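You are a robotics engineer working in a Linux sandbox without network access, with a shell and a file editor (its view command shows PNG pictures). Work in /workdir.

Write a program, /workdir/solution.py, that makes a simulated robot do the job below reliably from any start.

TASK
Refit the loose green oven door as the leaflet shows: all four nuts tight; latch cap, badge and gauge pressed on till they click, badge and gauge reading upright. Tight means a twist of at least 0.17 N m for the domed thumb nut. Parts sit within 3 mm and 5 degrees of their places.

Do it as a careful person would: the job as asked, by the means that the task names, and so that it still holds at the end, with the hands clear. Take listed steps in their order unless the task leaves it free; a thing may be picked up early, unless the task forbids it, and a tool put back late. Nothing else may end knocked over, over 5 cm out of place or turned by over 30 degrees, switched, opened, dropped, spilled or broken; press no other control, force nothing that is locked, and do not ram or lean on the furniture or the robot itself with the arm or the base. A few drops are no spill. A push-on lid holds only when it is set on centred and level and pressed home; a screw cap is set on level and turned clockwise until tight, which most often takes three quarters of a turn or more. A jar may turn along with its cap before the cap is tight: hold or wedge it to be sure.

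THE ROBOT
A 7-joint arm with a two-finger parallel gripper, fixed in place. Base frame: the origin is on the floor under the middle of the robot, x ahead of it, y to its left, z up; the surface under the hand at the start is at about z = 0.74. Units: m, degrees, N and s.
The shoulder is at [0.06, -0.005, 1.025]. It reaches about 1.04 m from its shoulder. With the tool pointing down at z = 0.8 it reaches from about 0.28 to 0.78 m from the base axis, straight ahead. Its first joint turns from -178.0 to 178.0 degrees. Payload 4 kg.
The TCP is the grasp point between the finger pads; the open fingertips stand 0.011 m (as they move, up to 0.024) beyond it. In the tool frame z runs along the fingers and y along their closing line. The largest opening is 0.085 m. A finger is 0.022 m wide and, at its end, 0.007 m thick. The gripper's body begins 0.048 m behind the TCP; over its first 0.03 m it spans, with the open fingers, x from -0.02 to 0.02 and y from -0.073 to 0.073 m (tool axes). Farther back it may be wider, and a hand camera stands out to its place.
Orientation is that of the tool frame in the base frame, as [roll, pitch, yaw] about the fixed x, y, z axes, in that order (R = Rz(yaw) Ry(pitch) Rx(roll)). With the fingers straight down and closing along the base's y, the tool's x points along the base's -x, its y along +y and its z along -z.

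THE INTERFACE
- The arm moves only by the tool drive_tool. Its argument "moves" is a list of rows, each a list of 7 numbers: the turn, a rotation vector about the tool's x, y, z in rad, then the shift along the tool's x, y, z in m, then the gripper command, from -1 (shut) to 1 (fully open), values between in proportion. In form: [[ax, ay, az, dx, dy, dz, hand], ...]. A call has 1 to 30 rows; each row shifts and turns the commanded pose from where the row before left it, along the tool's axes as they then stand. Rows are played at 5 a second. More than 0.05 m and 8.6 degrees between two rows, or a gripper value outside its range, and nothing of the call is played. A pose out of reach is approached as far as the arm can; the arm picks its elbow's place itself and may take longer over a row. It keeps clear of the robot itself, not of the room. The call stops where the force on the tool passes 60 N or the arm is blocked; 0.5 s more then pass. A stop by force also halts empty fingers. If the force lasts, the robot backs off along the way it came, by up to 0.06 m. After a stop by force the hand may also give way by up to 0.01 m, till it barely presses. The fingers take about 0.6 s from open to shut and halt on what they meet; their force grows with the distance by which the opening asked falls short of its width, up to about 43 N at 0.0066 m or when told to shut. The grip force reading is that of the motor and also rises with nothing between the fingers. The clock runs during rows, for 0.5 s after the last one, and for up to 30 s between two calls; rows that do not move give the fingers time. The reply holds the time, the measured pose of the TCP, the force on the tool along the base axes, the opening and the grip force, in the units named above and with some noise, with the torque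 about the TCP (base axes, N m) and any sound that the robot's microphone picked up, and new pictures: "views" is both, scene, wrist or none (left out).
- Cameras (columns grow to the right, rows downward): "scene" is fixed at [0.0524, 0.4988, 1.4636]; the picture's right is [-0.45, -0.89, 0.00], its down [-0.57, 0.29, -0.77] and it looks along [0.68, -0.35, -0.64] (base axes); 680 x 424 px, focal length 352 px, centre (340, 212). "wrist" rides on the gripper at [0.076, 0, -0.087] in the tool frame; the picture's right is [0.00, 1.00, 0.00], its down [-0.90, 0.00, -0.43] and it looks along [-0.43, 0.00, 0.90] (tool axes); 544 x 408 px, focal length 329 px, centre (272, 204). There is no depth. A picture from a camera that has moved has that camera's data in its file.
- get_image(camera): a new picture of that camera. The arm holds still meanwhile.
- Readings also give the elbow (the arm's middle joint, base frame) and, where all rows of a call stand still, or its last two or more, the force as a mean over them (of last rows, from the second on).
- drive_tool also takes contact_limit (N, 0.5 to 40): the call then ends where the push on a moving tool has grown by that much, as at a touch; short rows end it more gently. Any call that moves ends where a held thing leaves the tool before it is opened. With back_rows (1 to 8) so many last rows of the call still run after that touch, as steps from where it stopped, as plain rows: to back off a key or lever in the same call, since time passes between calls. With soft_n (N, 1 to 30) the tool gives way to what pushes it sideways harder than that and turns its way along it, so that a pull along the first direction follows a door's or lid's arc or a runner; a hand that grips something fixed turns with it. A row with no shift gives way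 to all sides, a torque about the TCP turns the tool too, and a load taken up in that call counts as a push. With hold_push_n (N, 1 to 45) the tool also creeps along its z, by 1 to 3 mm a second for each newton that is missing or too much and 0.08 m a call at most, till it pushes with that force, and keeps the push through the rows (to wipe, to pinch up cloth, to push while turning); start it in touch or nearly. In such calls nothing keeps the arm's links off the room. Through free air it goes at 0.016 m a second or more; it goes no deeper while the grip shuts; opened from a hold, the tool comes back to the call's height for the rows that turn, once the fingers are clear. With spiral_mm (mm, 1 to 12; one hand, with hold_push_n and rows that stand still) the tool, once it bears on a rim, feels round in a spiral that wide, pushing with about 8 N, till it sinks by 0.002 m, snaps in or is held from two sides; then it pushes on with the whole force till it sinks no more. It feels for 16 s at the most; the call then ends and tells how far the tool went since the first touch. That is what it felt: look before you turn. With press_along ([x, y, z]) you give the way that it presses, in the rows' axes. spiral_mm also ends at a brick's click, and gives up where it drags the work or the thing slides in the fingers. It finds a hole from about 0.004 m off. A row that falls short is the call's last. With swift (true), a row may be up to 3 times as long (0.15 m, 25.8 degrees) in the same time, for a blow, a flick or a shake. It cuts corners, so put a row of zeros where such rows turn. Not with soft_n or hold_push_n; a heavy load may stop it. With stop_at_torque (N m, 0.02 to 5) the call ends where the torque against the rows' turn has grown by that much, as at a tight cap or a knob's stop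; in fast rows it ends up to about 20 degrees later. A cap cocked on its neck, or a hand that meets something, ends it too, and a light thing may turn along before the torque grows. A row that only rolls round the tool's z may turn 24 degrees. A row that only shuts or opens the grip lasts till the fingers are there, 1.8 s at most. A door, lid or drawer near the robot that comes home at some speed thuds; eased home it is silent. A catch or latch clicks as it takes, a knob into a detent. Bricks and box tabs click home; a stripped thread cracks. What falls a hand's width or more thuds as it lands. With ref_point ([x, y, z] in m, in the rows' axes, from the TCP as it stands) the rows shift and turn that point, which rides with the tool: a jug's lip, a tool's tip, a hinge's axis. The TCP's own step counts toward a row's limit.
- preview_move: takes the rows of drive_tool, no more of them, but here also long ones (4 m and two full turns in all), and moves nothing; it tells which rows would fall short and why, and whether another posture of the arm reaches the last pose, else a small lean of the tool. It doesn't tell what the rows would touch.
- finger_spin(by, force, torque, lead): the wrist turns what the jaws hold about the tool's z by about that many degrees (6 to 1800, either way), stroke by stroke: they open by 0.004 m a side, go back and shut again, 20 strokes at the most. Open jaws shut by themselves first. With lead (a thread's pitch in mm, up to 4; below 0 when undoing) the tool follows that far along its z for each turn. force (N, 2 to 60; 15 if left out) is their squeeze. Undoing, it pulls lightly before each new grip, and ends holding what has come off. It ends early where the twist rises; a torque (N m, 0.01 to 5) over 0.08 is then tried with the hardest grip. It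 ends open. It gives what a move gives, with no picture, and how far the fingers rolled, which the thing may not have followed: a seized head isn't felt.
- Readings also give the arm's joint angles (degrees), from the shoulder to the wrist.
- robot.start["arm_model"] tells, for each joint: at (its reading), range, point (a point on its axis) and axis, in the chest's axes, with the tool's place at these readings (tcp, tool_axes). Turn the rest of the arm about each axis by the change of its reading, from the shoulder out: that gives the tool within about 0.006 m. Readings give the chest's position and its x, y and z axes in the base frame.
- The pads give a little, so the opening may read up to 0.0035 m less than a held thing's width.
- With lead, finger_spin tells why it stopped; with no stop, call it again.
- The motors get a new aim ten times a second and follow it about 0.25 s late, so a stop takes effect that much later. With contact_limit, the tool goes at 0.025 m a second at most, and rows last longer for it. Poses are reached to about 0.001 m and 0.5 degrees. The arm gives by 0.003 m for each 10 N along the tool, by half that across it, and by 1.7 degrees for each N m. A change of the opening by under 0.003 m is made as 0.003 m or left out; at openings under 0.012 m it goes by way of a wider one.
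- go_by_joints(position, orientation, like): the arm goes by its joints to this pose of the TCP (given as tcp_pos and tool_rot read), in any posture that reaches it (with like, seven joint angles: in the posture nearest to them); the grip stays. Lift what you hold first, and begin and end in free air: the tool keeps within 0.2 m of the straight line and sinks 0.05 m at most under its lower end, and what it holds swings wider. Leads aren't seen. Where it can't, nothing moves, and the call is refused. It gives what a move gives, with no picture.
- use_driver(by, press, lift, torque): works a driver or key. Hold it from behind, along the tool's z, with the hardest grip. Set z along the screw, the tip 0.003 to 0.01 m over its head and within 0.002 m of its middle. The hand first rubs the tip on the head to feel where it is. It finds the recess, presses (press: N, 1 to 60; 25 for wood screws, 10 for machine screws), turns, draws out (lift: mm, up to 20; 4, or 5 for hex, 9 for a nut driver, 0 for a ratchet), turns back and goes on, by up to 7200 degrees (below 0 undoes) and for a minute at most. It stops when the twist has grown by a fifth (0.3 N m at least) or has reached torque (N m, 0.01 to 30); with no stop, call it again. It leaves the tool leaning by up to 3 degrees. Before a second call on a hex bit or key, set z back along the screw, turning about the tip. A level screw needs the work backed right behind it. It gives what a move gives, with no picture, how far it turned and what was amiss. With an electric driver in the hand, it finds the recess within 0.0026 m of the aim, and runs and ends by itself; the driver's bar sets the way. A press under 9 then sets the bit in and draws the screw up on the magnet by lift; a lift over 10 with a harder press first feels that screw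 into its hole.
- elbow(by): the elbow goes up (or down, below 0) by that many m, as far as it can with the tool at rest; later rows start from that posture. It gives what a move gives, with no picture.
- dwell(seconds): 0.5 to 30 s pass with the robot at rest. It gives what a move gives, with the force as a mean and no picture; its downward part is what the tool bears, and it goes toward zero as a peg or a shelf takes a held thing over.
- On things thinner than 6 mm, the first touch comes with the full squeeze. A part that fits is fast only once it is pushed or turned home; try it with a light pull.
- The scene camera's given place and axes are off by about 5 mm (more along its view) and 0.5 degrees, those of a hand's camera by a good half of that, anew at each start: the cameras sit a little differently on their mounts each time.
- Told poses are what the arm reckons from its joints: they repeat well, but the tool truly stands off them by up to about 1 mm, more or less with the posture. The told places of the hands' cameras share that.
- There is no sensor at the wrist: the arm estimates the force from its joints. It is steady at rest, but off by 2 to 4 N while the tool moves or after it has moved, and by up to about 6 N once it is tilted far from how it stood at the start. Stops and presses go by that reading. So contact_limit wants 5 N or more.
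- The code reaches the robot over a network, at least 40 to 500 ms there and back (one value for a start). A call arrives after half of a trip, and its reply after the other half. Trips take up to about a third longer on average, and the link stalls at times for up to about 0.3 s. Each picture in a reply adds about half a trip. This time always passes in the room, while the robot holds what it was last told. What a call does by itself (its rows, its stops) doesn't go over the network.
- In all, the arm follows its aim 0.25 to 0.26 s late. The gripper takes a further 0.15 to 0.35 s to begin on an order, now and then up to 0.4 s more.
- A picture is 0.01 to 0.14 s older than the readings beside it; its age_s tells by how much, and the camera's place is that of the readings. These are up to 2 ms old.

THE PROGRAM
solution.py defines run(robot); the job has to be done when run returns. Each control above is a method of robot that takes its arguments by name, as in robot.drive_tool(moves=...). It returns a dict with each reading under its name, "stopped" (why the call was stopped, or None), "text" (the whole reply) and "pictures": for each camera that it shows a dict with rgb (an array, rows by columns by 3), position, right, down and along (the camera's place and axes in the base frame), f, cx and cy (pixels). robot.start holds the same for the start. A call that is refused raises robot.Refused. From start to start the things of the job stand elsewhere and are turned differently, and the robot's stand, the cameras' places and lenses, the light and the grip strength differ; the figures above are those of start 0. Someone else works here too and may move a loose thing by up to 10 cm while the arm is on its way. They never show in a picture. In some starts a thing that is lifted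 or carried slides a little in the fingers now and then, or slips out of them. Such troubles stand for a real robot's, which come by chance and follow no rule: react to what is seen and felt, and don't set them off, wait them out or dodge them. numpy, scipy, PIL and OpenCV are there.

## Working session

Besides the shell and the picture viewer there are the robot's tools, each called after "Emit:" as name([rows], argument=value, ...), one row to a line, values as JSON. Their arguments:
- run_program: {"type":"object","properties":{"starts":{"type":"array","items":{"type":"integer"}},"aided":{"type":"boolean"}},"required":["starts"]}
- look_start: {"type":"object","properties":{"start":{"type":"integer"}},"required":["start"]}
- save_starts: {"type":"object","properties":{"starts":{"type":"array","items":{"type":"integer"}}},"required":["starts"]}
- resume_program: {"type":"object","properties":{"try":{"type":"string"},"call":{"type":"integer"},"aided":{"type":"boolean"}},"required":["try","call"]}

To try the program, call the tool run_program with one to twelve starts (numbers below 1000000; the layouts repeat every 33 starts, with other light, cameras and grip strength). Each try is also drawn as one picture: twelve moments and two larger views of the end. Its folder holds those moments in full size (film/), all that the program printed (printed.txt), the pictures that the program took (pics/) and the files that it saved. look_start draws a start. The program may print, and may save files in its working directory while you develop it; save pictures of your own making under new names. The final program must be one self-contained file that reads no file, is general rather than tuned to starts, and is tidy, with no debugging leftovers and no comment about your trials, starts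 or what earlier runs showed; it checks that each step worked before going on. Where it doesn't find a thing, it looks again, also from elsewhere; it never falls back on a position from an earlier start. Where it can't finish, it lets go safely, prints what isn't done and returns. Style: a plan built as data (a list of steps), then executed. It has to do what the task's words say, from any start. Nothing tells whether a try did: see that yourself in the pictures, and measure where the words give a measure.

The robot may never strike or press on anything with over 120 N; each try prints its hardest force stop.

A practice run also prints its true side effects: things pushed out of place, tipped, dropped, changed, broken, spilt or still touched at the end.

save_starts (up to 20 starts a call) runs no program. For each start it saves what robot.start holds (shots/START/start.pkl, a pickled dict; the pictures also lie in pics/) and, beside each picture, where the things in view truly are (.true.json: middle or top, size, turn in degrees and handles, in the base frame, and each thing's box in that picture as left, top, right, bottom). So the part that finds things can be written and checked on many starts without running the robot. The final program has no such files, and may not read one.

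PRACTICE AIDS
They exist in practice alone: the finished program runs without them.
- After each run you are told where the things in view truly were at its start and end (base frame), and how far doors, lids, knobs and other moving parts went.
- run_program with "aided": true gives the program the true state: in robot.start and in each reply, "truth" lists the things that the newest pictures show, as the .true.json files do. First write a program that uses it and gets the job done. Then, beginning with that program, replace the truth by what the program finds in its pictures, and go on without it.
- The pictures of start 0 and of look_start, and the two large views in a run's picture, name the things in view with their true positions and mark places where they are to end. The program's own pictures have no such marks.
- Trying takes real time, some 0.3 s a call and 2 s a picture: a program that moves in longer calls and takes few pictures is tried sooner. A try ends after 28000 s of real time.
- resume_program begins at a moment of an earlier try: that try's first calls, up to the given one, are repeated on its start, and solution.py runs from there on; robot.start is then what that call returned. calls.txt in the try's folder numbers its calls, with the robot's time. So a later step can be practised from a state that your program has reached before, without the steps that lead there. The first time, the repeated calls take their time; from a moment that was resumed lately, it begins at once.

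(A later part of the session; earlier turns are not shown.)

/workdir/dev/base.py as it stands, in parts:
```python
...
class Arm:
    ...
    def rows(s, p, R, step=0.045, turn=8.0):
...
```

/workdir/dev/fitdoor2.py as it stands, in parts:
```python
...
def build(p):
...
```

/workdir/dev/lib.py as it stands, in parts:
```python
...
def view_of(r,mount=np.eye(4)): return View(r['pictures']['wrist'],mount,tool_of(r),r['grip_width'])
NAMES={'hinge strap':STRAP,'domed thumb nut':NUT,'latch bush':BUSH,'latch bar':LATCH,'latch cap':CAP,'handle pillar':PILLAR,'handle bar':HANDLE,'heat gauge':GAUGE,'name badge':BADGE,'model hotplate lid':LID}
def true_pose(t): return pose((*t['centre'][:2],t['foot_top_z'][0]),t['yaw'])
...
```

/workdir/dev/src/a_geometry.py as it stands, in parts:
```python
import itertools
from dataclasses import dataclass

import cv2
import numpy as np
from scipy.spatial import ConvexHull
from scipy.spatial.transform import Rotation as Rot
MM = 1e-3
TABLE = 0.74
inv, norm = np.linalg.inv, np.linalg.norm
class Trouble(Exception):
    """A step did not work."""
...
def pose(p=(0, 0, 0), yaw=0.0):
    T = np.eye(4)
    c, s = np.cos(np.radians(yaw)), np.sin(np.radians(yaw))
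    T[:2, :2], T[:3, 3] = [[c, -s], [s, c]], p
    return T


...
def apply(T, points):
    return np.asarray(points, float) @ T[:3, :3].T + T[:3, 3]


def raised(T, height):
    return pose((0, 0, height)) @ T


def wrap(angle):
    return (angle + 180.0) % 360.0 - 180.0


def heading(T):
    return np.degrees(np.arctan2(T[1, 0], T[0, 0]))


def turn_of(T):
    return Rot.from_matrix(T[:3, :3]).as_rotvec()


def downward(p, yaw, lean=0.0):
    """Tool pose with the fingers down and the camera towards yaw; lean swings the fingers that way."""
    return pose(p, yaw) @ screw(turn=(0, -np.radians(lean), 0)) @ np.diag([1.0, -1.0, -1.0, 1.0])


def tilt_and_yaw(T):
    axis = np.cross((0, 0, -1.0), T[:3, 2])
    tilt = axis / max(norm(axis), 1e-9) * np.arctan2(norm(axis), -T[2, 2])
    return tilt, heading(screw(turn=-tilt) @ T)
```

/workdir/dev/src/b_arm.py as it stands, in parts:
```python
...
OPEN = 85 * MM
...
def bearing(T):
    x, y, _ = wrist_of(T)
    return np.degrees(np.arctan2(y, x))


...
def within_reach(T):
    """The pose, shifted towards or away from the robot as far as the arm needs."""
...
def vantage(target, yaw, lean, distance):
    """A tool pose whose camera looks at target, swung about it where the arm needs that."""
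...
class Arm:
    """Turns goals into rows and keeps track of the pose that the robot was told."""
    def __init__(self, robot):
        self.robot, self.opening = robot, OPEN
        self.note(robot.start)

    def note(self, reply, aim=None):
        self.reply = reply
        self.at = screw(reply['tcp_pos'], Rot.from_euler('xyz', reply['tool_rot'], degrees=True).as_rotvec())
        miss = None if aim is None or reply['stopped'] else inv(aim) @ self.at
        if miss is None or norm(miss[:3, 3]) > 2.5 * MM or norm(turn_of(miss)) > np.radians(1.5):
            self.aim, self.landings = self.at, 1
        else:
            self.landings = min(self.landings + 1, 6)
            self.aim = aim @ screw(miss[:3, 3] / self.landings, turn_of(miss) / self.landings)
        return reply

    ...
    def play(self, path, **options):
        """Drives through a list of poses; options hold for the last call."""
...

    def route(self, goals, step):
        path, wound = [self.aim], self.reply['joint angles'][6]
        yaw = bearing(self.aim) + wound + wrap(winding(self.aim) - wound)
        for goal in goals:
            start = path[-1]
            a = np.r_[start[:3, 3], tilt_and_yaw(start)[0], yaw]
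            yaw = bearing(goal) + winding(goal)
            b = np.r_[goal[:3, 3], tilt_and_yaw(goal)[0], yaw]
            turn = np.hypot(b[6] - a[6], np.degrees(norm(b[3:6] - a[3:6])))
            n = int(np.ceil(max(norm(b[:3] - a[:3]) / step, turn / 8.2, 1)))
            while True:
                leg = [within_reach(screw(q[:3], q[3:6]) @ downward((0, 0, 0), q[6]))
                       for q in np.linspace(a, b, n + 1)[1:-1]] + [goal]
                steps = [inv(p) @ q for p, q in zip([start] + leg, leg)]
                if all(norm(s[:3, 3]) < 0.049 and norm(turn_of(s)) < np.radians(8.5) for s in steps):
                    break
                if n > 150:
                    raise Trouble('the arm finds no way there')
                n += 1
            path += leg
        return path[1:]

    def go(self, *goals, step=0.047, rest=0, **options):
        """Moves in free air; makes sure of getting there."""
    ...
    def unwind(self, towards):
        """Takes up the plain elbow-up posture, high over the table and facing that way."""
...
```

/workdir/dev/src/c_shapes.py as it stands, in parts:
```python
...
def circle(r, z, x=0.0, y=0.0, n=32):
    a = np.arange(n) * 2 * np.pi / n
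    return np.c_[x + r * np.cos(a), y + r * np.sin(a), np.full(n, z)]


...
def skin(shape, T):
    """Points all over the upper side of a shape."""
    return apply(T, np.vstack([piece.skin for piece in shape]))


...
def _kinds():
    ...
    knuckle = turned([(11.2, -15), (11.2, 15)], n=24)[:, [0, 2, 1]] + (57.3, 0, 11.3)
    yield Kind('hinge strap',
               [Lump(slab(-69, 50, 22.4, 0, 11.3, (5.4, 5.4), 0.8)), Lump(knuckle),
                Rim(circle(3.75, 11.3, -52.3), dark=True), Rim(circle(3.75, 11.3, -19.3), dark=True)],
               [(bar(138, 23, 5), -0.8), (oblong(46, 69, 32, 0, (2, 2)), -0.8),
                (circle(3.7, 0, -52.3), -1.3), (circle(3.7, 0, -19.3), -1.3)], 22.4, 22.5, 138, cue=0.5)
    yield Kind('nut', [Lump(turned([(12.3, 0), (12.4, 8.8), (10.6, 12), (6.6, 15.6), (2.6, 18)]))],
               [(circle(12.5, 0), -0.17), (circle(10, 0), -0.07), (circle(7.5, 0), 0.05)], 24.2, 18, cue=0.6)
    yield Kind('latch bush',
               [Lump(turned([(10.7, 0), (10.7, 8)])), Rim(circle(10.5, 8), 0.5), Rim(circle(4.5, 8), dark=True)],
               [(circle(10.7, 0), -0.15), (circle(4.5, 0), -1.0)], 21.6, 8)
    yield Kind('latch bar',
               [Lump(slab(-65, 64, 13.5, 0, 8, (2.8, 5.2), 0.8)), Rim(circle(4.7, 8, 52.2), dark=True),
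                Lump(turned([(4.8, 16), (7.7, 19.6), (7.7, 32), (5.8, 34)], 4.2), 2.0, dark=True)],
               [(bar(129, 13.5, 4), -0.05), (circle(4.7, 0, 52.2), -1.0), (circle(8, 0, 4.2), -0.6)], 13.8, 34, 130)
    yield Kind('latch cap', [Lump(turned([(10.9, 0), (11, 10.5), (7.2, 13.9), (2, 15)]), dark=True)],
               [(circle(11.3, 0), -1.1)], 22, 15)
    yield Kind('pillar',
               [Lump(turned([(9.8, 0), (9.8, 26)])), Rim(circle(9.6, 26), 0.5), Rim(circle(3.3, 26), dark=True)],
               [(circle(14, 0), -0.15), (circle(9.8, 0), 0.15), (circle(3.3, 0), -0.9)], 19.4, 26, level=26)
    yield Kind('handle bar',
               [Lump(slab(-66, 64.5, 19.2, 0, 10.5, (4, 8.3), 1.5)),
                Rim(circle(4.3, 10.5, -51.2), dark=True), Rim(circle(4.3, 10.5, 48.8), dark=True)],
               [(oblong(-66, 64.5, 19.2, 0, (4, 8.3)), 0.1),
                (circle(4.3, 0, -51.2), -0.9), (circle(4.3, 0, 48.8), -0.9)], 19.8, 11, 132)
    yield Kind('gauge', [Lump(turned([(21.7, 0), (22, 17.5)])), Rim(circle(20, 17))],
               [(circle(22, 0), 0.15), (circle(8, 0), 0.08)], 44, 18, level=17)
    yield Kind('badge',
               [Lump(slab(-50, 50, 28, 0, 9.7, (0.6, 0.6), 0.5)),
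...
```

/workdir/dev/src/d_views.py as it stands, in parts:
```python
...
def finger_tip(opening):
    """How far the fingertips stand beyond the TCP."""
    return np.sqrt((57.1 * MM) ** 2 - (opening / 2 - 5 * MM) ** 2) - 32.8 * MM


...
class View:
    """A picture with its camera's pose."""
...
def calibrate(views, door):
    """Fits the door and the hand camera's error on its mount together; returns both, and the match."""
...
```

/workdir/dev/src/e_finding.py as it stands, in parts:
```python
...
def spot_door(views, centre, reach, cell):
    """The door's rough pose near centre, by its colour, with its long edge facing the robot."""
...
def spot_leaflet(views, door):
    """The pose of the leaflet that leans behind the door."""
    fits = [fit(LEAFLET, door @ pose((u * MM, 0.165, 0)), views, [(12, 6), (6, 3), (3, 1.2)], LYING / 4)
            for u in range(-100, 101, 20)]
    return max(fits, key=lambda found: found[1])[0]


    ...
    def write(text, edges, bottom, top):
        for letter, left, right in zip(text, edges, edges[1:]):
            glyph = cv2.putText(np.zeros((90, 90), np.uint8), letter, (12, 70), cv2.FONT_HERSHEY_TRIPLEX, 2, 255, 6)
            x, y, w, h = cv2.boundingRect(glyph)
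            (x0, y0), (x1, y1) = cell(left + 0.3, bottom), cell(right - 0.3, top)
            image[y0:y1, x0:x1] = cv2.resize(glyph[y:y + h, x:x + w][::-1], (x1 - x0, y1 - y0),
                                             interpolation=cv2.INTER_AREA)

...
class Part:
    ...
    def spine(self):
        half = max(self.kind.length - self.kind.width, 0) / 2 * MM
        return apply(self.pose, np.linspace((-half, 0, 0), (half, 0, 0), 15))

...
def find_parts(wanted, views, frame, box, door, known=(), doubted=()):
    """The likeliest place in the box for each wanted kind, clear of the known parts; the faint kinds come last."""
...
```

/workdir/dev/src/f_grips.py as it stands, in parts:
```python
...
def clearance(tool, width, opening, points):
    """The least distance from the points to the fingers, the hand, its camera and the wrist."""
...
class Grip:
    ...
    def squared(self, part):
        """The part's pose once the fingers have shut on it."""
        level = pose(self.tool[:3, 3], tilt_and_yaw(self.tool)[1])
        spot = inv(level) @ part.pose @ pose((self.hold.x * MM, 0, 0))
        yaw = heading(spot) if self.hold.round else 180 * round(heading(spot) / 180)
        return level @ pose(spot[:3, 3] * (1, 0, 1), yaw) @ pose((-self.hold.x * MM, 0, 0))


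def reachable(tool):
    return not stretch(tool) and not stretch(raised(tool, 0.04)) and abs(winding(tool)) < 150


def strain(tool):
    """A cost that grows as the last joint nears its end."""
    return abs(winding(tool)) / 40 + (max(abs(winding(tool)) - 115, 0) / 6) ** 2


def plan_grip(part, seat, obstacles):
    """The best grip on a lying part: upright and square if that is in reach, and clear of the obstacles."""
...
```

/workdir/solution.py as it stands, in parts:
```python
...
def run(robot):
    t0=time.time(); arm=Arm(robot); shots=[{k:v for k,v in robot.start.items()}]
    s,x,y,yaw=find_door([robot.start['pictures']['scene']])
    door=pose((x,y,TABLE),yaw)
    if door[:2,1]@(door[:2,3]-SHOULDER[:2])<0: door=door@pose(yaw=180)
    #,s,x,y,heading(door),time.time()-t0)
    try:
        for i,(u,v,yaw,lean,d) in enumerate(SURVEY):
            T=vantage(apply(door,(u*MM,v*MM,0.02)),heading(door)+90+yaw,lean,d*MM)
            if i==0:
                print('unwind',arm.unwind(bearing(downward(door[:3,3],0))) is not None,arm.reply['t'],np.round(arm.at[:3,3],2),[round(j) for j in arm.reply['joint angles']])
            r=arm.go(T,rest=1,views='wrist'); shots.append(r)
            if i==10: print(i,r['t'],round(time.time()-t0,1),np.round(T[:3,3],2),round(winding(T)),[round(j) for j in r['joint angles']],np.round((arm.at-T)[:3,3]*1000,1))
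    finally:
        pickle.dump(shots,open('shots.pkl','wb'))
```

```bash
cd /workdir/dev; cat > src/g_job.py <<'E'
# ---------------------------------------------------------------- the plan

@dataclass(eq=False)
class Step:
    what: str
    kind: Kind
    seat: tuple                 # of the part's underside, in mm along, up and over the door
    rise: float                 # mm over its seat at which the part meets its pins
    rest: float = 1.5           # mm over its seat under which it is on them
    finish: str = 'set'         # 'set', 'screw' or 'press'


PLAN = [
    Step('upper hinge strap', STRAP, (154.3, 75, 34), 20),
    Step('lower hinge strap', STRAP, (154.3, -75, 34), 20),
    Step('nut on the upper strap', NUT, (135, 75, 45), 9, 8, 'screw'),
    Step('nut on the lower strap', NUT, (135, -75, 45), 9, 8, 'screw'),
    Step('latch bush', BUSH, (-95, -60, 34), 24),
    Step('latch bar', LATCH, (-147.2, -60, 42), 16),
    Step('latch cap', CAP, (-95, -60, 50), 8, 4, 'press'),
    Step('outer pillar', PILLAR, (-172, 25, 34), 46),
    Step('inner pillar', PILLAR, (-72, 25, 34), 46),
    Step('handle bar', HANDLE, (-120.8, 25, 60), 20),
    Step('outer nut on the handle', NUT, (-172, 25, 71), 9, 8, 'screw'),
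    Step('inner nut on the handle', NUT, (-72, 25, 71), 9, 8, 'screw'),
    Step('heat gauge', GAUGE, (25, 70, 34), 5, 3, 'press'),
    Step('name badge', BADGE, (25, -85, 34), 5.5, 3.5, 'press')]

# Where the hand's camera looks (mm along and up the door), how it is turned and leant, and from how far.
SURVEY = [(0, -90, 0, 18, 400), (-300, 170, 45, 18, 340), (-320, 30, 80, 18, 350), (-270, -110, 110, 18, 340),
          (-100, -40, 110, 15, 240), (-60, -110, 40, 15, 250), (70, 20, -30, 15, 240), (100, -100, -110, 15, 240),
          (270, -110, -110, 18, 340), (320, 30, -80, 18, 350), (300, 170, -45, 18, 340)]
WORKPLACE = (-480, 480, -235, 350)
TIGHT = 0.25                    # N m
ATTEMPTS = 5
GIVE = 0.3 * MM                 # of the arm along the tool, for each newton
CLOSE = [(14, 7), (8, 4), (5, 2.2), (4, 1.4), (3, 1.0)]


# ---------------------------------------------------------------- the job

class Job:
    def __init__(self, robot):
        self.robot, self.arm = robot, Arm(robot)
        self.mount, self.door, self.leaflet = np.eye(4), None, None
        self.loose, self.doubted, self.fitted = [], [], {}
        self.held = self.grip = self.in_hand = None

    # ---- what is where

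    def seat_of(self, step, door=None):
        return (self.door if door is None else door) @ pose(np.array(step.seat) * MM)

    def things(self, but=None):
        """The shapes and poses of the parts that lie about or are on the door."""
        return ([(part.kind.shape, part.pose) for part in self.loose if part is not but]
                + [(step.kind.shape, self.seat_of(step)) for step in self.fitted if step is not but])

    def low_obstacles(self, but=None):
        return np.vstack([skin(*thing) for thing in [(DOOR, self.door), *self.things(but)]])

    def obstacles(self, but=None):
        return np.vstack([self.low_obstacles(but), apply(self.leaflet, LEAFLET_SHEET), apply(self.door, SURROUNDINGS)])

    def blockers(self, T, but=None):
        return [thing for thing in self.things(but) if norm(thing[1][:2, 3] - T[:2, 3]) < 0.12]

    # ---- getting about

    def way_to(self, goal, level=TABLE + 0.135):
        """Poses that lead to goal, with the TCP no lower than level between its ends, and in front of the leaflet."""
        start, end = (raised(T, max(level - T[2, 3], 0)) for T in (self.arm.aim, goal))
        way = [start, start, end, end]
        if norm(start[:2, 3] - end[:2, 3]) > 0.05:
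            way[1:3] = [pose(-self.door[:3, 1] * max(apply(inv(self.door), T[:3, 3])[1] - 0.1, 0)) @ T
                        for T in (start, end)]
        return [within_reach(T) for T in way] + [goal]

    def carry_to(self, goal):
        """As way_to, but only as high as the held part needs to clear what lies under its way."""
        way, points = self.way_to(goal), self.low_obstacles(self.held)
        track = np.vstack([np.linspace(a[:2, 3], b[:2, 3], 25) for a, b in zip(way, way[1:])])
        under = cKDTree(track).query(points[:, :2])[0] < (0.7 * self.held.kind.length + 45) * MM
        hang = self.arm.aim[2, 3] - (self.arm.aim @ self.in_hand)[2, 3]
        return self.way_to(goal, points[under, 2].max(initial=TABLE) + 14 * MM + hang)

    def view(self):
        return View(self.arm.reply['pictures']['wrist'], self.mount, self.arm.at, self.arm.width)

    def look(self, *goals):
        self.arm.go(*goals, rest=1, views='wrist')
        return self.view()

    # ---- finding the door and the parts

    def find_door(self):
        """A first guess from the fixed camera; the arm moves aside if it is in the way."""
        picture = self.robot.start['pictures']['scene']
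        for aside in (50, -50, 0):
            self.door, match = spot_door([View(picture)], (0.35, 0.05), 850, 8)
            if match > 0.55:
                self.arm.unwind(bearing(downward(self.door[:3, 3], 0)))
                return
            self.arm.unwind(aside)
            picture = self.robot.get_image(camera='scene')['pictures']['scene']
        raise Trouble('the door is not to be seen')

    def survey(self, wanted, twist=0):
        """Looks the workplace over, and fixes the door, the camera's mount, the leaflet and the wanted parts."""
        self.arm.opening, views = OPEN, []
        self.arm.go(within_reach(raised(self.arm.aim, max(TABLE + 0.2 - self.arm.aim[2, 3], 0))))
        for u, v, yaw, lean, distance in SURVEY:
            target = apply(self.door, (u * MM, v * MM, 0.02))
            views.append(self.look(vantage(target, heading(self.door) + 90 + yaw * (1 - twist), lean, distance * MM)))
        door, mount, match = calibrate(views, spot_door(views, self.door[:3, 3], 400, 4)[0])
        if match < 0.25:
            raise Trouble('the door does not show clearly')
        self.door, self.leaflet = door, spot_leaflet(views, door)
        if not self.fitted:
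            self.mount = mount
        self.loose = [part for part in self.loose if self.on_door(part)]
        for part in self.loose:
            wanted.remove(part.kind)
        self.loose += find_parts([*wanted, LID, LID], views, door, WORKPLACE, door, self.loose, self.doubted)

    def on_door(self, part):
        return part.pose[2, 3] > TABLE + 10 * MM

    def search_near(self, kind, place):
        """Looks from three sides for a part that has left that place."""
        u, v, _ = apply(inv(self.door), place) / MM
        target = apply(self.door, np.array([np.clip(u, -400, 340), np.clip(v, -170, 190), 10]) * MM)
        facing = bearing(downward(target, 0))
        self.arm.opening = OPEN
        views = [self.look(*self.way_to(vantage(target, facing + yaw, 14, 0.33), TABLE + 0.2)) for yaw in (-60, 0, 60)]
        box = tuple(np.clip(np.round([u - 190, u + 190, v - 190, v + 190]),
                            np.repeat(WORKPLACE[::2], 2), np.repeat(WORKPLACE[1::2], 2)))
        found = find_parts([kind], views, self.door, box, self.door, self.loose, self.doubted)
        self.loose += [part for part in found if part.score > (0.7 if kind is NUT else 0.9)]

    def recognise(self, part, view):
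        """Corrects a lying part's pose by a close view; tells how well it shows there."""
        kind, blockers = part.kind, [(DOOR[:1], self.door), *self.blockers(part.pose, part)]
        starts = [part.pose @ pose(yaw=yaw) for yaw in ((0, 180) if kind is HANDLE else (0,))]
        if kind is NUT:
            starts += [part.pose @ pose(shift) for shift in circle(5 * MM, 0, n=5)]
        T, match = max((fit(kind.shape, T, [view], CLOSE, blockers=blockers) for T in starts), key=lambda one: one[1])
        if kind in (GAUGE, BADGE):
            T, _ = read_print(kind, T, view)
        part.pose = T
        return match

    # ---- taking a part and putting it down

    def take(self, step):
        """Finds a part for the step and shuts the fingers on it."""
        for tries in range(8):
            parts = [part for part in self.loose if part.kind is step.kind]
            if not parts:
                self.survey([other.kind for other in PLAN if other not in self.fitted], 0.1 * (tries % 3))
                continue
            part = max(parts, key=lambda part: (self.on_door(part), part.score))
            place = part.pose[:3, 3]
            if self.grasp(part, step):
                return
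            self.loose.remove(part)
            self.doubted.append(part)
            self.search_near(step.kind, place)
        raise Trouble(f'the {step.kind.name} is not to be found')

    def grasp(self, part, step):
        """Tells whether the part was there to be taken."""
        arm = self.arm
        grip, arm.opening = plan_grip(part, self.seat_of(step), self.obstacles(part)), OPEN
        if self.recognise(part, self.look(*self.way_to(within_reach(raised(grip.tool, 0.1))))) < 0.12:
            return False
        grip, before = plan_grip(part, self.seat_of(step), self.obstacles(part)), part.pose
        above = within_reach(raised(grip.tool, 0.1))
        view = self.look(above, above, raised(grip.tool, 0.04))
        if self.recognise(part, view) < 0.12 or norm(part.pose[:3, 3] - before[:3, 3]) > 8 * MM:
            return False
        turn = wrap(2 * heading(part.pose @ inv(before))) / 2 * (not grip.hold.round)
        grip.tool = pose(part.pose[:3, 3], turn) @ pose(-before[:3, 3]) @ grip.tool
        arm.opening = grip.opening
        arm.go(raised(grip.tool, 0.04), rest=3)
        arm.play(arm.route([grip.tool], 6 * MM) + [grip.tool], contact_limit=10)
        if arm.at[2, 3] - grip.tool[2, 3] > 2.5 * MM:
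            arm.go(raised(arm.aim, 0.05))
            return False
        grip.tool = arm.at
        arm.set_fingers(0, views='wrist')
        self.held, self.grip, self.in_hand = part, grip, inv(arm.at) @ grip.squared(part)
        if not self.holding():
            self.let_go()
            return False
        return True

    def holding(self):
        return self.held is not None and abs(self.arm.width / MM - self.grip.hold.width) < 2.2

    def let_go(self):
        """Takes the push off, opens the fingers a little and draws them up."""
        arm, push = self.arm, max(self.arm.reply['force'][2] - 3, 0)
        if push > 2:
            arm.note(arm.play([raised(arm.aim, push * GIVE)]))
        arm.set_fingers(min(arm.width + 13 * MM, OPEN))
        self.held = None
        arm.go(within_reach(raised(arm.aim, 0.04)), step=0.02)

    def put_down(self):
        """Lays the held part on a free spot of the door, where the hand can take it from straight above."""
        part, points = self.held, self.obstacles(self.held)
        points = points[points[:, 2] > TABLE + (DOOR_TOP + 3) * MM]

        def cost(spot):
            tool = spot @ inv(self.in_hand)
            beside = cKDTree(Part(part.kind, spot).spine()[:, :2]).query(points[points[:, 2] < TABLE + 0.1, :2])[0].min()
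            room = min(clearance(tool, self.arm.width, self.grip.opening, points) / MM,
                       beside / MM - part.kind.width / 2 - 12)
            return strain(tool) + 1000 * (not reachable(tool)) + max(22 - room, 0) + 15 * max(4 - room, 0)

        spot = min((self.door @ pose((u * MM, v * MM, DOOR_TOP * MM), yaw)
                    for u in (30, 60, 0) for v in (-18, -35) for yaw in range(0, 360, 20)), key=cost)
        tool = spot @ inv(self.in_hand)
        self.arm.go(*self.carry_to(raised(tool, 12 * MM)))
        self.arm.note(self.arm.play(self.arm.route([raised(tool, -1.5 * MM)], 3 * MM), contact_limit=6))
        part.pose = pose((*(self.arm.at @ self.in_hand)[:2, 3], spot[2, 3]), heading(self.arm.at @ self.in_hand))
        self.let_go()

    # ---- fitting a part

    def check_grip(self, view):
        """Measures where the part is in the fingers."""
        kind, T = self.held.kind, view.tool @ self.in_hand
        square = pose(yaw=tilt_and_yaw(view.tool)[1] - heading(T)) if not kind.length else np.eye(4)
        T, match = fit(kind.shape, T @ square, [view], CLOSE[1:], np.array([2, 200, 2000, FIXED, FIXED, 1]))
        T = T @ inv(square)
        if kind is GAUGE:
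            T, _ = read_print(kind, T, view)
        self.in_hand = inv(view.tool) @ T

    def sight_door(self, view):
        """The door's pose as the arm reckons it in this posture."""
        blockers = self.things() + [(self.held.kind.shape, view.tool @ self.in_hand)]
        blockers = [thing for thing in blockers if norm(thing[1][:2, 3] - view.tool[:2, 3]) < 0.3]
        door, match = fit(DOOR, self.door, [view], CLOSE[2:], np.array([25, 25, FIXED, FIXED, FIXED, 8]), blockers)
        return door

    def seated_tool(self, step, door, yaw):
        """The upright tool pose that has the held part on its seat; yaw holds where the part's turn is free."""
        seat = self.seat_of(step, door)
        if step.kind.turns_matter:
            yaw = tilt_and_yaw(seat @ inv(self.in_hand))[1]
        tool = downward((0, 0, 0), yaw)
        return pose(seat[:3, 3] - (tool @ self.in_hand)[:3, 3]) @ tool

    def set_on(self, step):
        """Brings the held part over its pins and down onto them."""
        arm, hover = self.arm, (step.rise + 9) * MM
        yaw = bearing(downward(self.seat_of(step)[:3, 3], 0))
        tool = self.seated_tool(step, self.door, yaw)
        way = self.carry_to(raised(tool, hover))
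        for _ in range(3):
            view = self.look(*way)
            if not self.holding():
                raise Trouble('the part has slipped')
            self.check_grip(view)
            tool = self.seated_tool(step, self.sight_door(view), yaw)
            arm.go(raised(tool, hover - 4 * MM), rest=1)
            arm.sounds.clear()
            arm.note(arm.play(arm.route([raised(tool, -2 * MM)], 3 * MM), contact_limit=6))
            for _ in range(2):
                gap = (arm.at[2, 3] - tool[2, 3]) / MM
                if gap > step.rest or step.kind is NUT and not _:
                    arm.bear(10, 3, spiral_mm=4)
            if (arm.at[2, 3] - tool[2, 3]) / MM <= step.rest and self.holding():
                self.loose.remove(self.held)
                self.fitted[step] = 'on'
                return
            way = [raised(arm.aim, tool[2, 3] + hover - arm.aim[2, 3]), raised(tool, hover)]
        raise Trouble('it does not go onto its pins')

    def screw_down(self, step):
        """Turns the nut until the twist tells that it is tight."""
        self.held, turned_by = None, 0
        for _ in range(5):
            reply = self.arm.note(self.robot.finger_spin(by=1800, force=15, torque=TIGHT, lead=1.0))
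            self.arm.opening = self.arm.width
            turned_by += reply['fingers rolled']
            if reply['stopped']:
                break
        if 'twist' not in (reply['stopped'] or ''):
            raise Trouble('the nut does not get tight')

    def press_home(self, step):
        """Pushes harder and harder till the part clicks: in the grip first, then with the shut fingertips."""
        arm = self.arm
        for push in (14, 22, 30):
            if self.held and 'snap' not in arm.sounds:
                arm.bear(push, 5)
        if 'snap' in arm.sounds:
            return
        if self.held:
            self.let_go()
        top = apply(self.seat_of(step), (0, 0, step.kind.height * MM + finger_tip(0)))
        tool = downward(top, tilt_and_yaw(arm.aim)[1])
        arm.go(*self.way_to(raised(tool, 0.015), tool[2, 3] + 0.03))
        arm.set_fingers(0)
        arm.note(arm.play(arm.route([raised(tool, -2 * MM)], 3 * MM), contact_limit=6))
        for push in (30, 38, 45):
            if 'snap' not in arm.sounds:
                arm.bear(push, 6)
        if 'snap' not in arm.sounds:
            raise Trouble('it does not click')

    def inspect(self, step):
        """Looks whether the part sits where it should."""
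        seat = self.seat_of(step)
        self.arm.opening = OPEN
        view = self.look(within_reach(raised(self.arm.aim, 0.04)))
        T, match = fit(step.kind.shape, seat, [view], CLOSE[1:], blockers=self.blockers(seat, step))

    def carry_out(self, step):
        for attempt in range(ATTEMPTS):
            try:
                if step not in self.fitted:
                    self.take(step)
                    for _ in range(2):
                        if not self.grip.fits:
                            self.put_down()
                            self.take(step)
                    self.set_on(step)
                if step.finish == 'screw':
                    self.screw_down(step)
                elif step.finish == 'press':
                    self.press_home(step)
                self.let_go()
                self.inspect(step)
                return
            except Trouble as trouble:
                print(f'{step.what}: {trouble}')
                self.free_hand(step)
        raise Trouble(f'gave up on the {step.what}')

    def free_hand(self, step):
        """After a mishap: lays down what is still held, and draws the hand up."""
        if self.holding() and step not in self.fitted:
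            self.put_down()
            return
        if self.held in self.loose:
            self.held.pose = pose((*(self.arm.at @ self.in_hand)[:2, 3], TABLE), heading(self.held.pose))
        self.let_go()

    def withdraw(self):
        self.arm.opening = OPEN
        self.arm.go(within_reach(raised(self.arm.aim, max(TABLE + 0.24 - self.arm.aim[2, 3], 0))))


def run(robot):
    job, todo = Job(robot), list(PLAN)
    try:
        job.find_door()
        job.survey([step.kind for step in PLAN])
        while todo:
            job.carry_out(todo[0])
            todo.pop(0)
    except (Trouble, robot.Refused) as trouble:
        print('Stopped:', trouble)
    try:
        if job.held:
            job.let_go()
        job.withdraw()
    except (Trouble, robot.Refused) as trouble:
        print('The hand could not be drawn clear:', trouble)
    print('Not done: ' + ', '.join(step.what for step in todo) if todo else 'The door is refitted.')
E
python - <<'E'
s=open('src/a_geometry.py').read()
s=s.replace("from scipy.spatial import ConvexHull","from scipy.spatial import ConvexHull, cKDTree")
open('src/a_geometry.py','w').write(s)
s=open('src/b_arm.py').read()
s=s.replace("self.robot, self.opening = robot, OPEN\n","self.robot, self.opening, self.sounds = robot, OPEN, set()\n")
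s=s.replace("""        self.reply = reply
""","""        self.reply = reply
        self.sounds.update(re.findall(r'\\w+', str(reply.get('heard', ''))))
""")
s=s.replace("""    def route(self""","""    def set_fingers(self, opening, **options):
        self.opening = opening
        return self.note(self.play([self.aim], **options))

    def bear(self, push, rows, **options):
        \"\"\"Pushes along the tool with that force, standing still for so many rows.\"\"\"
        return self.note(self.play([self.aim] * rows, hold_push_n=push, **options))

    def route(self""")
open('src/b_arm.py','w').write(s)
s=open('src/a_geometry.py').read()
s=s.replace("import itertools\n","import itertools\nimport re\n")
open('src/a_geometry.py','w').write(s)
E
cat > wrap.py <<'E'


# ======== development wrapper
import pickle, time, traceback, sys
_run, _LOG, _JOB = run, [], []
_F = open('log.txt', 'w')
def _say(*a): print(*a, file=_F, flush=True)
def _strip(r):
    r = {k: v for k, v in r.items() if k != 'arm_model'}
    if r.get('pictures'):
        r['pictures'] = {c: {**p, 'rgb': cv2.imencode('.png', p['rgb'])[1]} for c, p in r['pictures'].items()}
    return r
_PLAIN = {'t','tcp_pos','tool_rot','force','ft_torque','grip_width','grip_force','stopped','text','pictures','truth','joint angles','elbow','chest position','chest axes','mean force','arm_model',"joints allow a turn about the tool's z of"}
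class _Spy:
    def __init__(self, robot):
        self.r, self.Refused, self.start = robot, robot.Refused, robot.start
        _LOG.append(dict(name='start', reply=_strip(robot.start)))
    def __getattr__(self, name):
        def call(**kw):
            if name == 'finger_spin' and QUICK and _JOB[0].step is not None and PLAN.index(_JOB[0].step) in QUICK:
                r = dict(self.r.finger_spin(**{**kw, 'by': 300})); r['stopped'] = 'twist (quick)'; r['fingers rolled'] = 2150
            else:
                r = getattr(self.r, name)(**kw)
            j = _JOB[0]; f = sys._getframe(1); stack = []
            while f: stack.append(f.f_code.co_name); f = f.f_back
            stack = [s for s in stack if hasattr(Job, s) and s not in ('look', 'carry_out')]
            _LOG.append(dict(name=name, kw=kw, reply=_strip(r), where=stack[:1], step=j.step and PLAN.index(j.step), door=j.door, mount=j.mount,
                             in_hand=j.in_hand if j.held else None, loose=[(p.kind.name, p.pose) for p in j.loose]))
            if 'tcp_pos' in r:
                p = np.array(r['tcp_pos']) if j.door is None else apply(inv(j.door), r['tcp_pos'])
                _say('  #%d %.0fs %s %s%s uvz %s F %s w %.1f J %s %s %s' % (len(_LOG) - 1, r['t'], stack[:1], name if name != 'drive_tool' else len(kw['moves']),
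                     {k: v for k, v in kw.items() if k not in ('moves', 'position', 'orientation', 'like')} or '', (p * 1000).round(1).tolist(), np.round(r['force']).astype(int).tolist(), r['grip_width'] * 1000,
                     [round(a) for a in r['joint angles']], r['stopped'] or '', {k: v for k, v in r.items() if k not in _PLAIN} or ''))
            return r
        return call
_init, _carry, _fit, _read = Job.__init__, Job.carry_out, fit, read_print
def _new_init(self, robot): _JOB.append(self); self.step = None; _init(self, robot)
def _new_carry(self, step):
    self.step = step; _say('==', PLAN.index(step), step.what, 'real %.0f' % (time.time() - _T0)); _carry(self, step)
def fit(shape, T, views, *a, **k):
    U, m = _fit(shape, T, views, *a, **k); who = sys._getframe(1).f_code.co_name
    if who == '<genexpr>': who = sys._getframe(2).f_code.co_name
    if hasattr(Job, who):
        e = inv(T) @ U
        _LOG[-1].setdefault('fits', []).append((who, T, U, m))
        _say('     fit', who, '%.2f' % m, (e[:3, 3] * 1000).round(1).tolist(), np.degrees(turn_of(e)).round(1).tolist())
    return U, m
def read_print(kind, T, view):
    U, m = _read(kind, T, view); _say('     print %.2f turn %.1f' % (m, heading(inv(T) @ U))); return U, m
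_print = print
def print(*a, **k):
    _print(*a, **k)
    if 'file' not in k: _print('!!', *a, file=_F, flush=True)
Job.__init__, Job.carry_out = _new_init, _new_carry
def run(robot):
    global _T0
    _T0 = time.time()
    try: _run(_Spy(robot))
    except Exception: print(traceback.format_exc()[-900:])
    finally:
        pickle.dump(_LOG, open('log.pkl', 'wb')); _say('real %.0f' % (time.time() - _T0))
E
cat > build.sh <<'E'
#!/bin/bash
# usage: build.sh final | build.sh dev "QUICK list"
cd /workdir/dev
cat src/*.py > ../solution.py
if [ "$1" = dev ]; then echo "QUICK = $2" >> ../solution.py; cat wrap.py >> ../solution.py; fi
python -c "import ast;ast.parse(open('/workdir/solution.py').read())" && wc -l ../solution.py
E
chmod +x build.sh; ./build.sh dev "[2,3,10,11]"; grep -n "fingers rolled" /workdir/runs/008_start8/printed.txt | head -3 | cut -c1-500;  grep -n "spiral" /workdir/runs/008_start8/printed.txt | head -3 | cut -c1-600
```

```text
1269 ../solution.py
41:fingers rolled: 930.0
43: t 141.6 p [0.5501, -0.0654, 0.8138] rot [179.2, 0.0, 149.2] F [0.0, -0.2, 0.5] M [0.15, 0.0, 0.19] w 0.036 0.1 stop None {'fingers rolled': 930.0, 'strokes': 6}
67:fingers rolled: 0.0
```

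Emit:
run_program(starts=[4], aided=true)

```text
start 4: the program ran to its end; ended at 682 s after 234 calls; force stops 0; side effects: none; picture: runs/012_start4/film.png
truly, at the start (base frame, m): hinge strap middle [0.547, -0.277, 0.751], turned 14.0 degrees; hinge strap middle [0.689, -0.387, 0.751], turned -176.0 degrees; handle pillar middle [0.398, 0.054, 0.753], turned 56.0 degrees; handle pillar middle [0.478, 0.378, 0.753], turned -39.0 degrees; handle bar middle [0.536, 0.212, 0.745], turned -179.0 degrees; latch bush middle [0.528, 0.27, 0.744], turned -7.0 degrees; latch bar middle [0.7, 0.232, 0.757], turned 29.0 degrees; domed thumb nut middle [0.54, -0.386, 0.749], turned -107.0 degrees; domed thumb nut middle [0.398, -0.205, 0.749], turned -29.0 degrees; domed thumb nut middle [0.49, -0.402, 0.749], turned 173.0 degrees; domed thumb nut middle [0.39, -0.152, 0.749], turned 33.0 degrees; latch cap middle [0.652, 0.357, 0.747], turned -119.0 degrees; name badge middle [0.826, 0.364, 0.745], turned 118.0 degrees; heat gauge middle [0.471, 0.313, 0.749], turned -119.0 degrees; model hotplate lid middle [0.48, -0.46, 0.746], turned -88.0 degrees; model hotplate lid middle [0.55, -0.46, 0.746], turned -87.0 degrees
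truly, at the end (base frame, m): hinge strap middle [0.651, -0.183, 0.785], turned -90.0 degrees; hinge strap middle [0.501, -0.183, 0.785], turned -90.0 degrees; handle pillar middle [0.601, 0.041, 0.787], turned 44.0 degrees; handle pillar middle [0.6, 0.142, 0.787], turned -69.0 degrees; handle bar middle [0.6, 0.091, 0.805], turned -90.0 degrees; latch bar middle [0.516, 0.117, 0.799], turned -90.0 degrees; domed thumb nut middle [0.5, -0.165, 0.8], turned -31.0 degrees; domed thumb nut middle [0.6, 0.142, 0.825], turned 39.0 degrees; domed thumb nut middle [0.6, 0.042, 0.825], turned -85.0 degrees; domed thumb nut middle [0.65, -0.165, 0.8], turned 116.0 degrees; latch cap middle [0.515, 0.065, 0.798], turned -139.0 degrees; name badge middle [0.49, -0.055, 0.779], turned -90.0 degrees; heat gauge middle [0.645, -0.055, 0.783], turned -90.0 degrees; loose oven door middle [0.575, -0.03, 0.78], turned -90.0 degrees; leaflet middle [0.835, -0.05, 0.873], turned -88.0 degrees
The door is refitted.
```

```bash
cd /workdir/runs/012_start4; tail -1 log.txt; sed -n '14,75p' log.txt | cut -c1-260
```

```text
real 2612
== 0 upper hinge strap real 85
  #14 55s ['grasp'] 14{'views': 'wrist'} uvz [251.4, -41.8, 125.2] F [0, 0, -1] w 85.2 J [-30, 42, 2, 79, -2, 59, 46]  
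     fit recognise 0.68 [0.2, 0.7, -0.0] [-0.0, -0.0, 0.1]
  #15 57s ['grasp'] 5{'views': 'wrist'} uvz [249.9, -41.1, 65.7] F [-2, -1, -2] w 85.2 J [-30, 47, 2, 82, -2, 51, 46]  
     fit recognise 0.66 [-0.2, 0.4, 0.0] [-0.0, -0.0, 0.0]
  #16 59s ['grasp'] 4 uvz [250.1, -41.4, 65.9] F [-2, 0, -2] w 40.4 J [-30, 47, 2, 82, -2, 51, 46]  
  #17 62s ['grasp'] 8{'contact_limit': 10} uvz [250.2, -41.8, 25.7] F [-2, 1, -1] w 40.4 J [-30, 50, 1, 84, -2, 46, 46]  
  #18 63s ['grasp'] 1{'views': 'wrist'} uvz [250.2, -41.9, 26.0] F [-3, 1, 1] w 22.8 J [-30, 50, 1, 84, -2, 46, 46]  
  #19 68s ['set_on'] 19{'views': 'wrist'} uvz [139.3, 75.0, 89.2] F [0, -3, -5] w 22.8 J [-3, 54, 28, 66, -25, 66, -58]  
     fit check_grip 0.49 [-0.1, 0.5, 0.0] [-0.0, 0.0, 0.1]
     fit sight_door 0.47 [-1.2, 0.1, -0.0] [-0.0, -0.0, -0.0]
  #20 69s ['set_on'] 2 uvz [138.3, 74.8, 84.6] F [0, -1, -5] w 22.8 J [-3, 54, 28, 66, -25, 65, -59]  
  #21 72s ['set_on'] 9{'contact_limit': 6} uvz [139.0, 74.9, 60.1] F [-1, 0, -4] w 22.8 J [-3, 56, 28, 67, -26, 63, -58] stopped in row 9: the force on the tool changed by as much as was asked; the commanded pose now lies on the row's line, as far along as the
  #22 73s ['let_go'] 1 uvz [139.0, 75.1, 60.4] F [0, -1, -2] w 35.6 J [-3, 56, 28, 67, -26, 63, -58]  
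  #23 74s ['let_go'] 3 uvz [138.8, 74.0, 99.5] F [-1, 0, -4] w 35.6 J [-3, 53, 28, 65, -24, 67, -59]  
  #24 76s ['inspect'] 2{'views': 'wrist'} uvz [138.5, 74.9, 140.2] F [-2, 0, -4] w 85.2 J [-3, 51, 29, 62, -23, 73, -60]  
     fit inspect 0.49 [-0.8, 1.0, 0.0] [0.0, 0.0, -0.0]
== 1 lower hinge strap real 179
  #25 81s ['grasp'] 17{'views': 'wrist'} uvz [355.8, 127.3, 127.2] F [1, 0, -1] w 85.2 J [-32, 68, 6, 23, -12, 81, 39]  
     fit recognise 0.62 [0.3, -1.0, -0.0] [-0.0, 0.0, 0.1]
  #26 83s ['grasp'] 5{'views': 'wrist'} uvz [355.2, 126.7, 67.2] F [1, 1, -2] w 85.2 J [-32, 70, 6, 30, -12, 72, 40]  
     fit recognise 0.56 [0.2, 0.1, -0.0] [-0.0, 0.0, 0.0]
  #27 84s ['grasp'] 4 uvz [355.6, 127.3, 67.5] F [0, 1, -2] w 40.8 J [-32, 70, 6, 30, -12, 72, 41]  
  #28 87s ['grasp'] 8{'contact_limit': 10} uvz [355.5, 127.1, 27.4] F [2, 1, -1] w 40.8 J [-32, 72, 5, 33, -12, 67, 41]  
  #29 88s ['grasp'] 1{'views': 'wrist'} uvz [355.5, 127.0, 27.6] F [2, 1, -1] w 22.8 J [-32, 72, 5, 33, -12, 67, 41]  
  #30 92s ['put_down'] 15 uvz [73.0, -12.5, 74.2] F [0, 1, -4] w 22.8 J [15, 43, 33, 97, -20, 42, -45]  
  #31 94s ['put_down'] 5{'contact_limit': 6} uvz [73.0, -13.8, 62.0] F [-1, 0, -3] w 22.8 J [14, 44, 32, 98, -21, 39, -45]  
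  #32 95s ['let_go'] 1 uvz [73.2, -13.7, 60.8] F [-1, -1, -2] w 35.6 J [14, 44, 32, 98, -21, 38, -44]  
  #33 96s ['let_go'] 3 uvz [73.3, -13.9, 100.4] F [0, 1, -3] w 35.6 J [15, 40, 34, 97, -19, 44, -46]  
  #34 99s ['grasp'] 7{'views': 'wrist'} uvz [74.3, -12.9, 160.7] F [0, 0, -3] w 85.2 J [7, 37, 32, 86, -21, 62, -41]  
     fit recognise 0.53 [0.0, -0.6, 0.0] [-0.0, -0.0, 0.2]
  #35 101s ['grasp'] 5{'views': 'wrist'} uvz [73.8, -12.7, 100.0] F [-1, 1, -2] w 85.2 J [6, 42, 31, 90, -25, 55, -38]  
     fit recognise 0.50 [0.0, -0.2, 0.0] [-0.0, -0.0, 0.1]
  #36 103s ['grasp'] 4 uvz [73.8, -12.8, 100.3] F [-1, 1, -2] w 40.4 J [6, 42, 30, 90, -25, 54, -38]  
  #37 106s ['grasp'] 8{'contact_limit': 10} uvz [74.0, -12.6, 59.9] F [-2, -1, -1] w 40.4 J [5, 46, 28, 92, -27, 49, -36]  
  #38 107s ['grasp'] 1{'views': 'wrist'} uvz [74.0, -12.6, 60.0] F [-2, -1, -1] w 22.8 J [5, 46, 28, 92, -27, 49, -36]  
  #39 113s ['set_on'] 25{'views': 'wrist'} uvz [139.3, -75.2, 89.3] F [-1, 1, -6] w 22.8 J [-30, 38, -13, 98, 11, 46, 102]  
     fit check_grip 0.50 [0.8, 0.3, 0.0] [-0.0, 0.0, 0.0]
     fit sight_door 0.43 [-0.1, -0.3, -0.0] [-0.0, 0.0, 0.0]
  #40 114s ['set_on'] 2 uvz [139.0, -75.3, 85.0] F [-2, 0, -5] w 22.8 J [-30, 38, -13, 99, 11, 44, 102]  
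  #41 117s ['set_on'] 10{'contact_limit': 6} uvz [138.2, -74.8, 59.8] F [-1, 0, -1] w 22.8 J [-29, 40, -12, 100, 12, 41, 101]  
  #42 119s ['let_go'] 1 uvz [138.0, -75.2, 60.0] F [0, 0, -2] w 35.6 J [-29, 40, -12, 100, 12, 41, 100]  
  #43 120s ['let_go'] 3 uvz [138.5, -75.3, 98.4] F [1, 1, -4] w 35.6 J [-30, 36, -14, 98, 11, 46, 101]  
  #44 122s ['inspect'] 2{'views': 'wrist'} uvz [138.3, -75.0, 138.1] F [-2, 2, -2] w 85.2 J [-30, 33, -14, 95, 10, 53, 102]  
     fit inspect 0.54 [-1.4, 0.2, -0.0] [0.0, 0.0, 0.2]
== 2 nut on the upper strap real 317
  #45 127s ['grasp'] 20{'views': 'wrist'} uvz [124.9, -187.4, 124.5] F [1, 1, -1] w 85.2 J [-14, 22, 16, 118, -9, 41, 5]  
     fit recognise 0.31 [-3.1, 2.9, 0.0] [-0.0, -0.0, -0.1]
     fit recognise 0.23 [-6.9, 7.0, -0.0] [-0.0, -0.0, -0.0]
     fit recognise 0.31 [-4.7, -1.9, 0.0] [-0.0, -0.0, -0.1]
     fit recognise 0.31 [0.9, -0.1, 0.0] [-0.0, -0.0, -0.1]
     fit recognise 0.31 [0.9, 5.8, 0.0] [-0.0, -0.0, -0.1]
     fit recognise 0.31 [-4.7, 7.6, 0.0] [-0.0, -0.0, -0.1]
  #46 128s ['grasp'] 5{'views': 'wrist'} uvz [121.5, -185.4, 64.5] F [-2, -2, -2] w 85.2 J [-16, 30, 13, 121, -13, 30, 8]  
     fit recognise 0.29 [-1.0, -0.6, 0.0] [-0.0, -0.0, 0.3]
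     fit recognise 0.29 [-6.0, -0.6, 0.0] [-0.0, -0.0, 0.3]
     fit recognise 0.29 [-2.5, -5.3, 0.0] [-0.0, -0.0, 0.3]
     fit recognise 0.29 [3.1, -3.5, 0.0] [-0.0, -0.0, 0.3]
     fit recognise 0.30 [3.0, 2.4, 0.0] [-0.0, -0.0, 0.3]
     fit recognise 0.30 [-2.5, 4.2, 0.0] [-0.0, -0.0, 0.3]
  #47 131s ['grasp'] 4 uvz [120.7, -186.1, 64.8] F [-1, -2, -2] w 42.4 J [-16, 30, 13, 122, -13, 30, 8]  
  #48 133s ['grasp'] 8{'contact_limit': 10} uvz [120.3, -185.8, 24.8] F [1, -1, -1] w 42.4 J [-18, 36, 10, 123, -15, 23, 10]  
```

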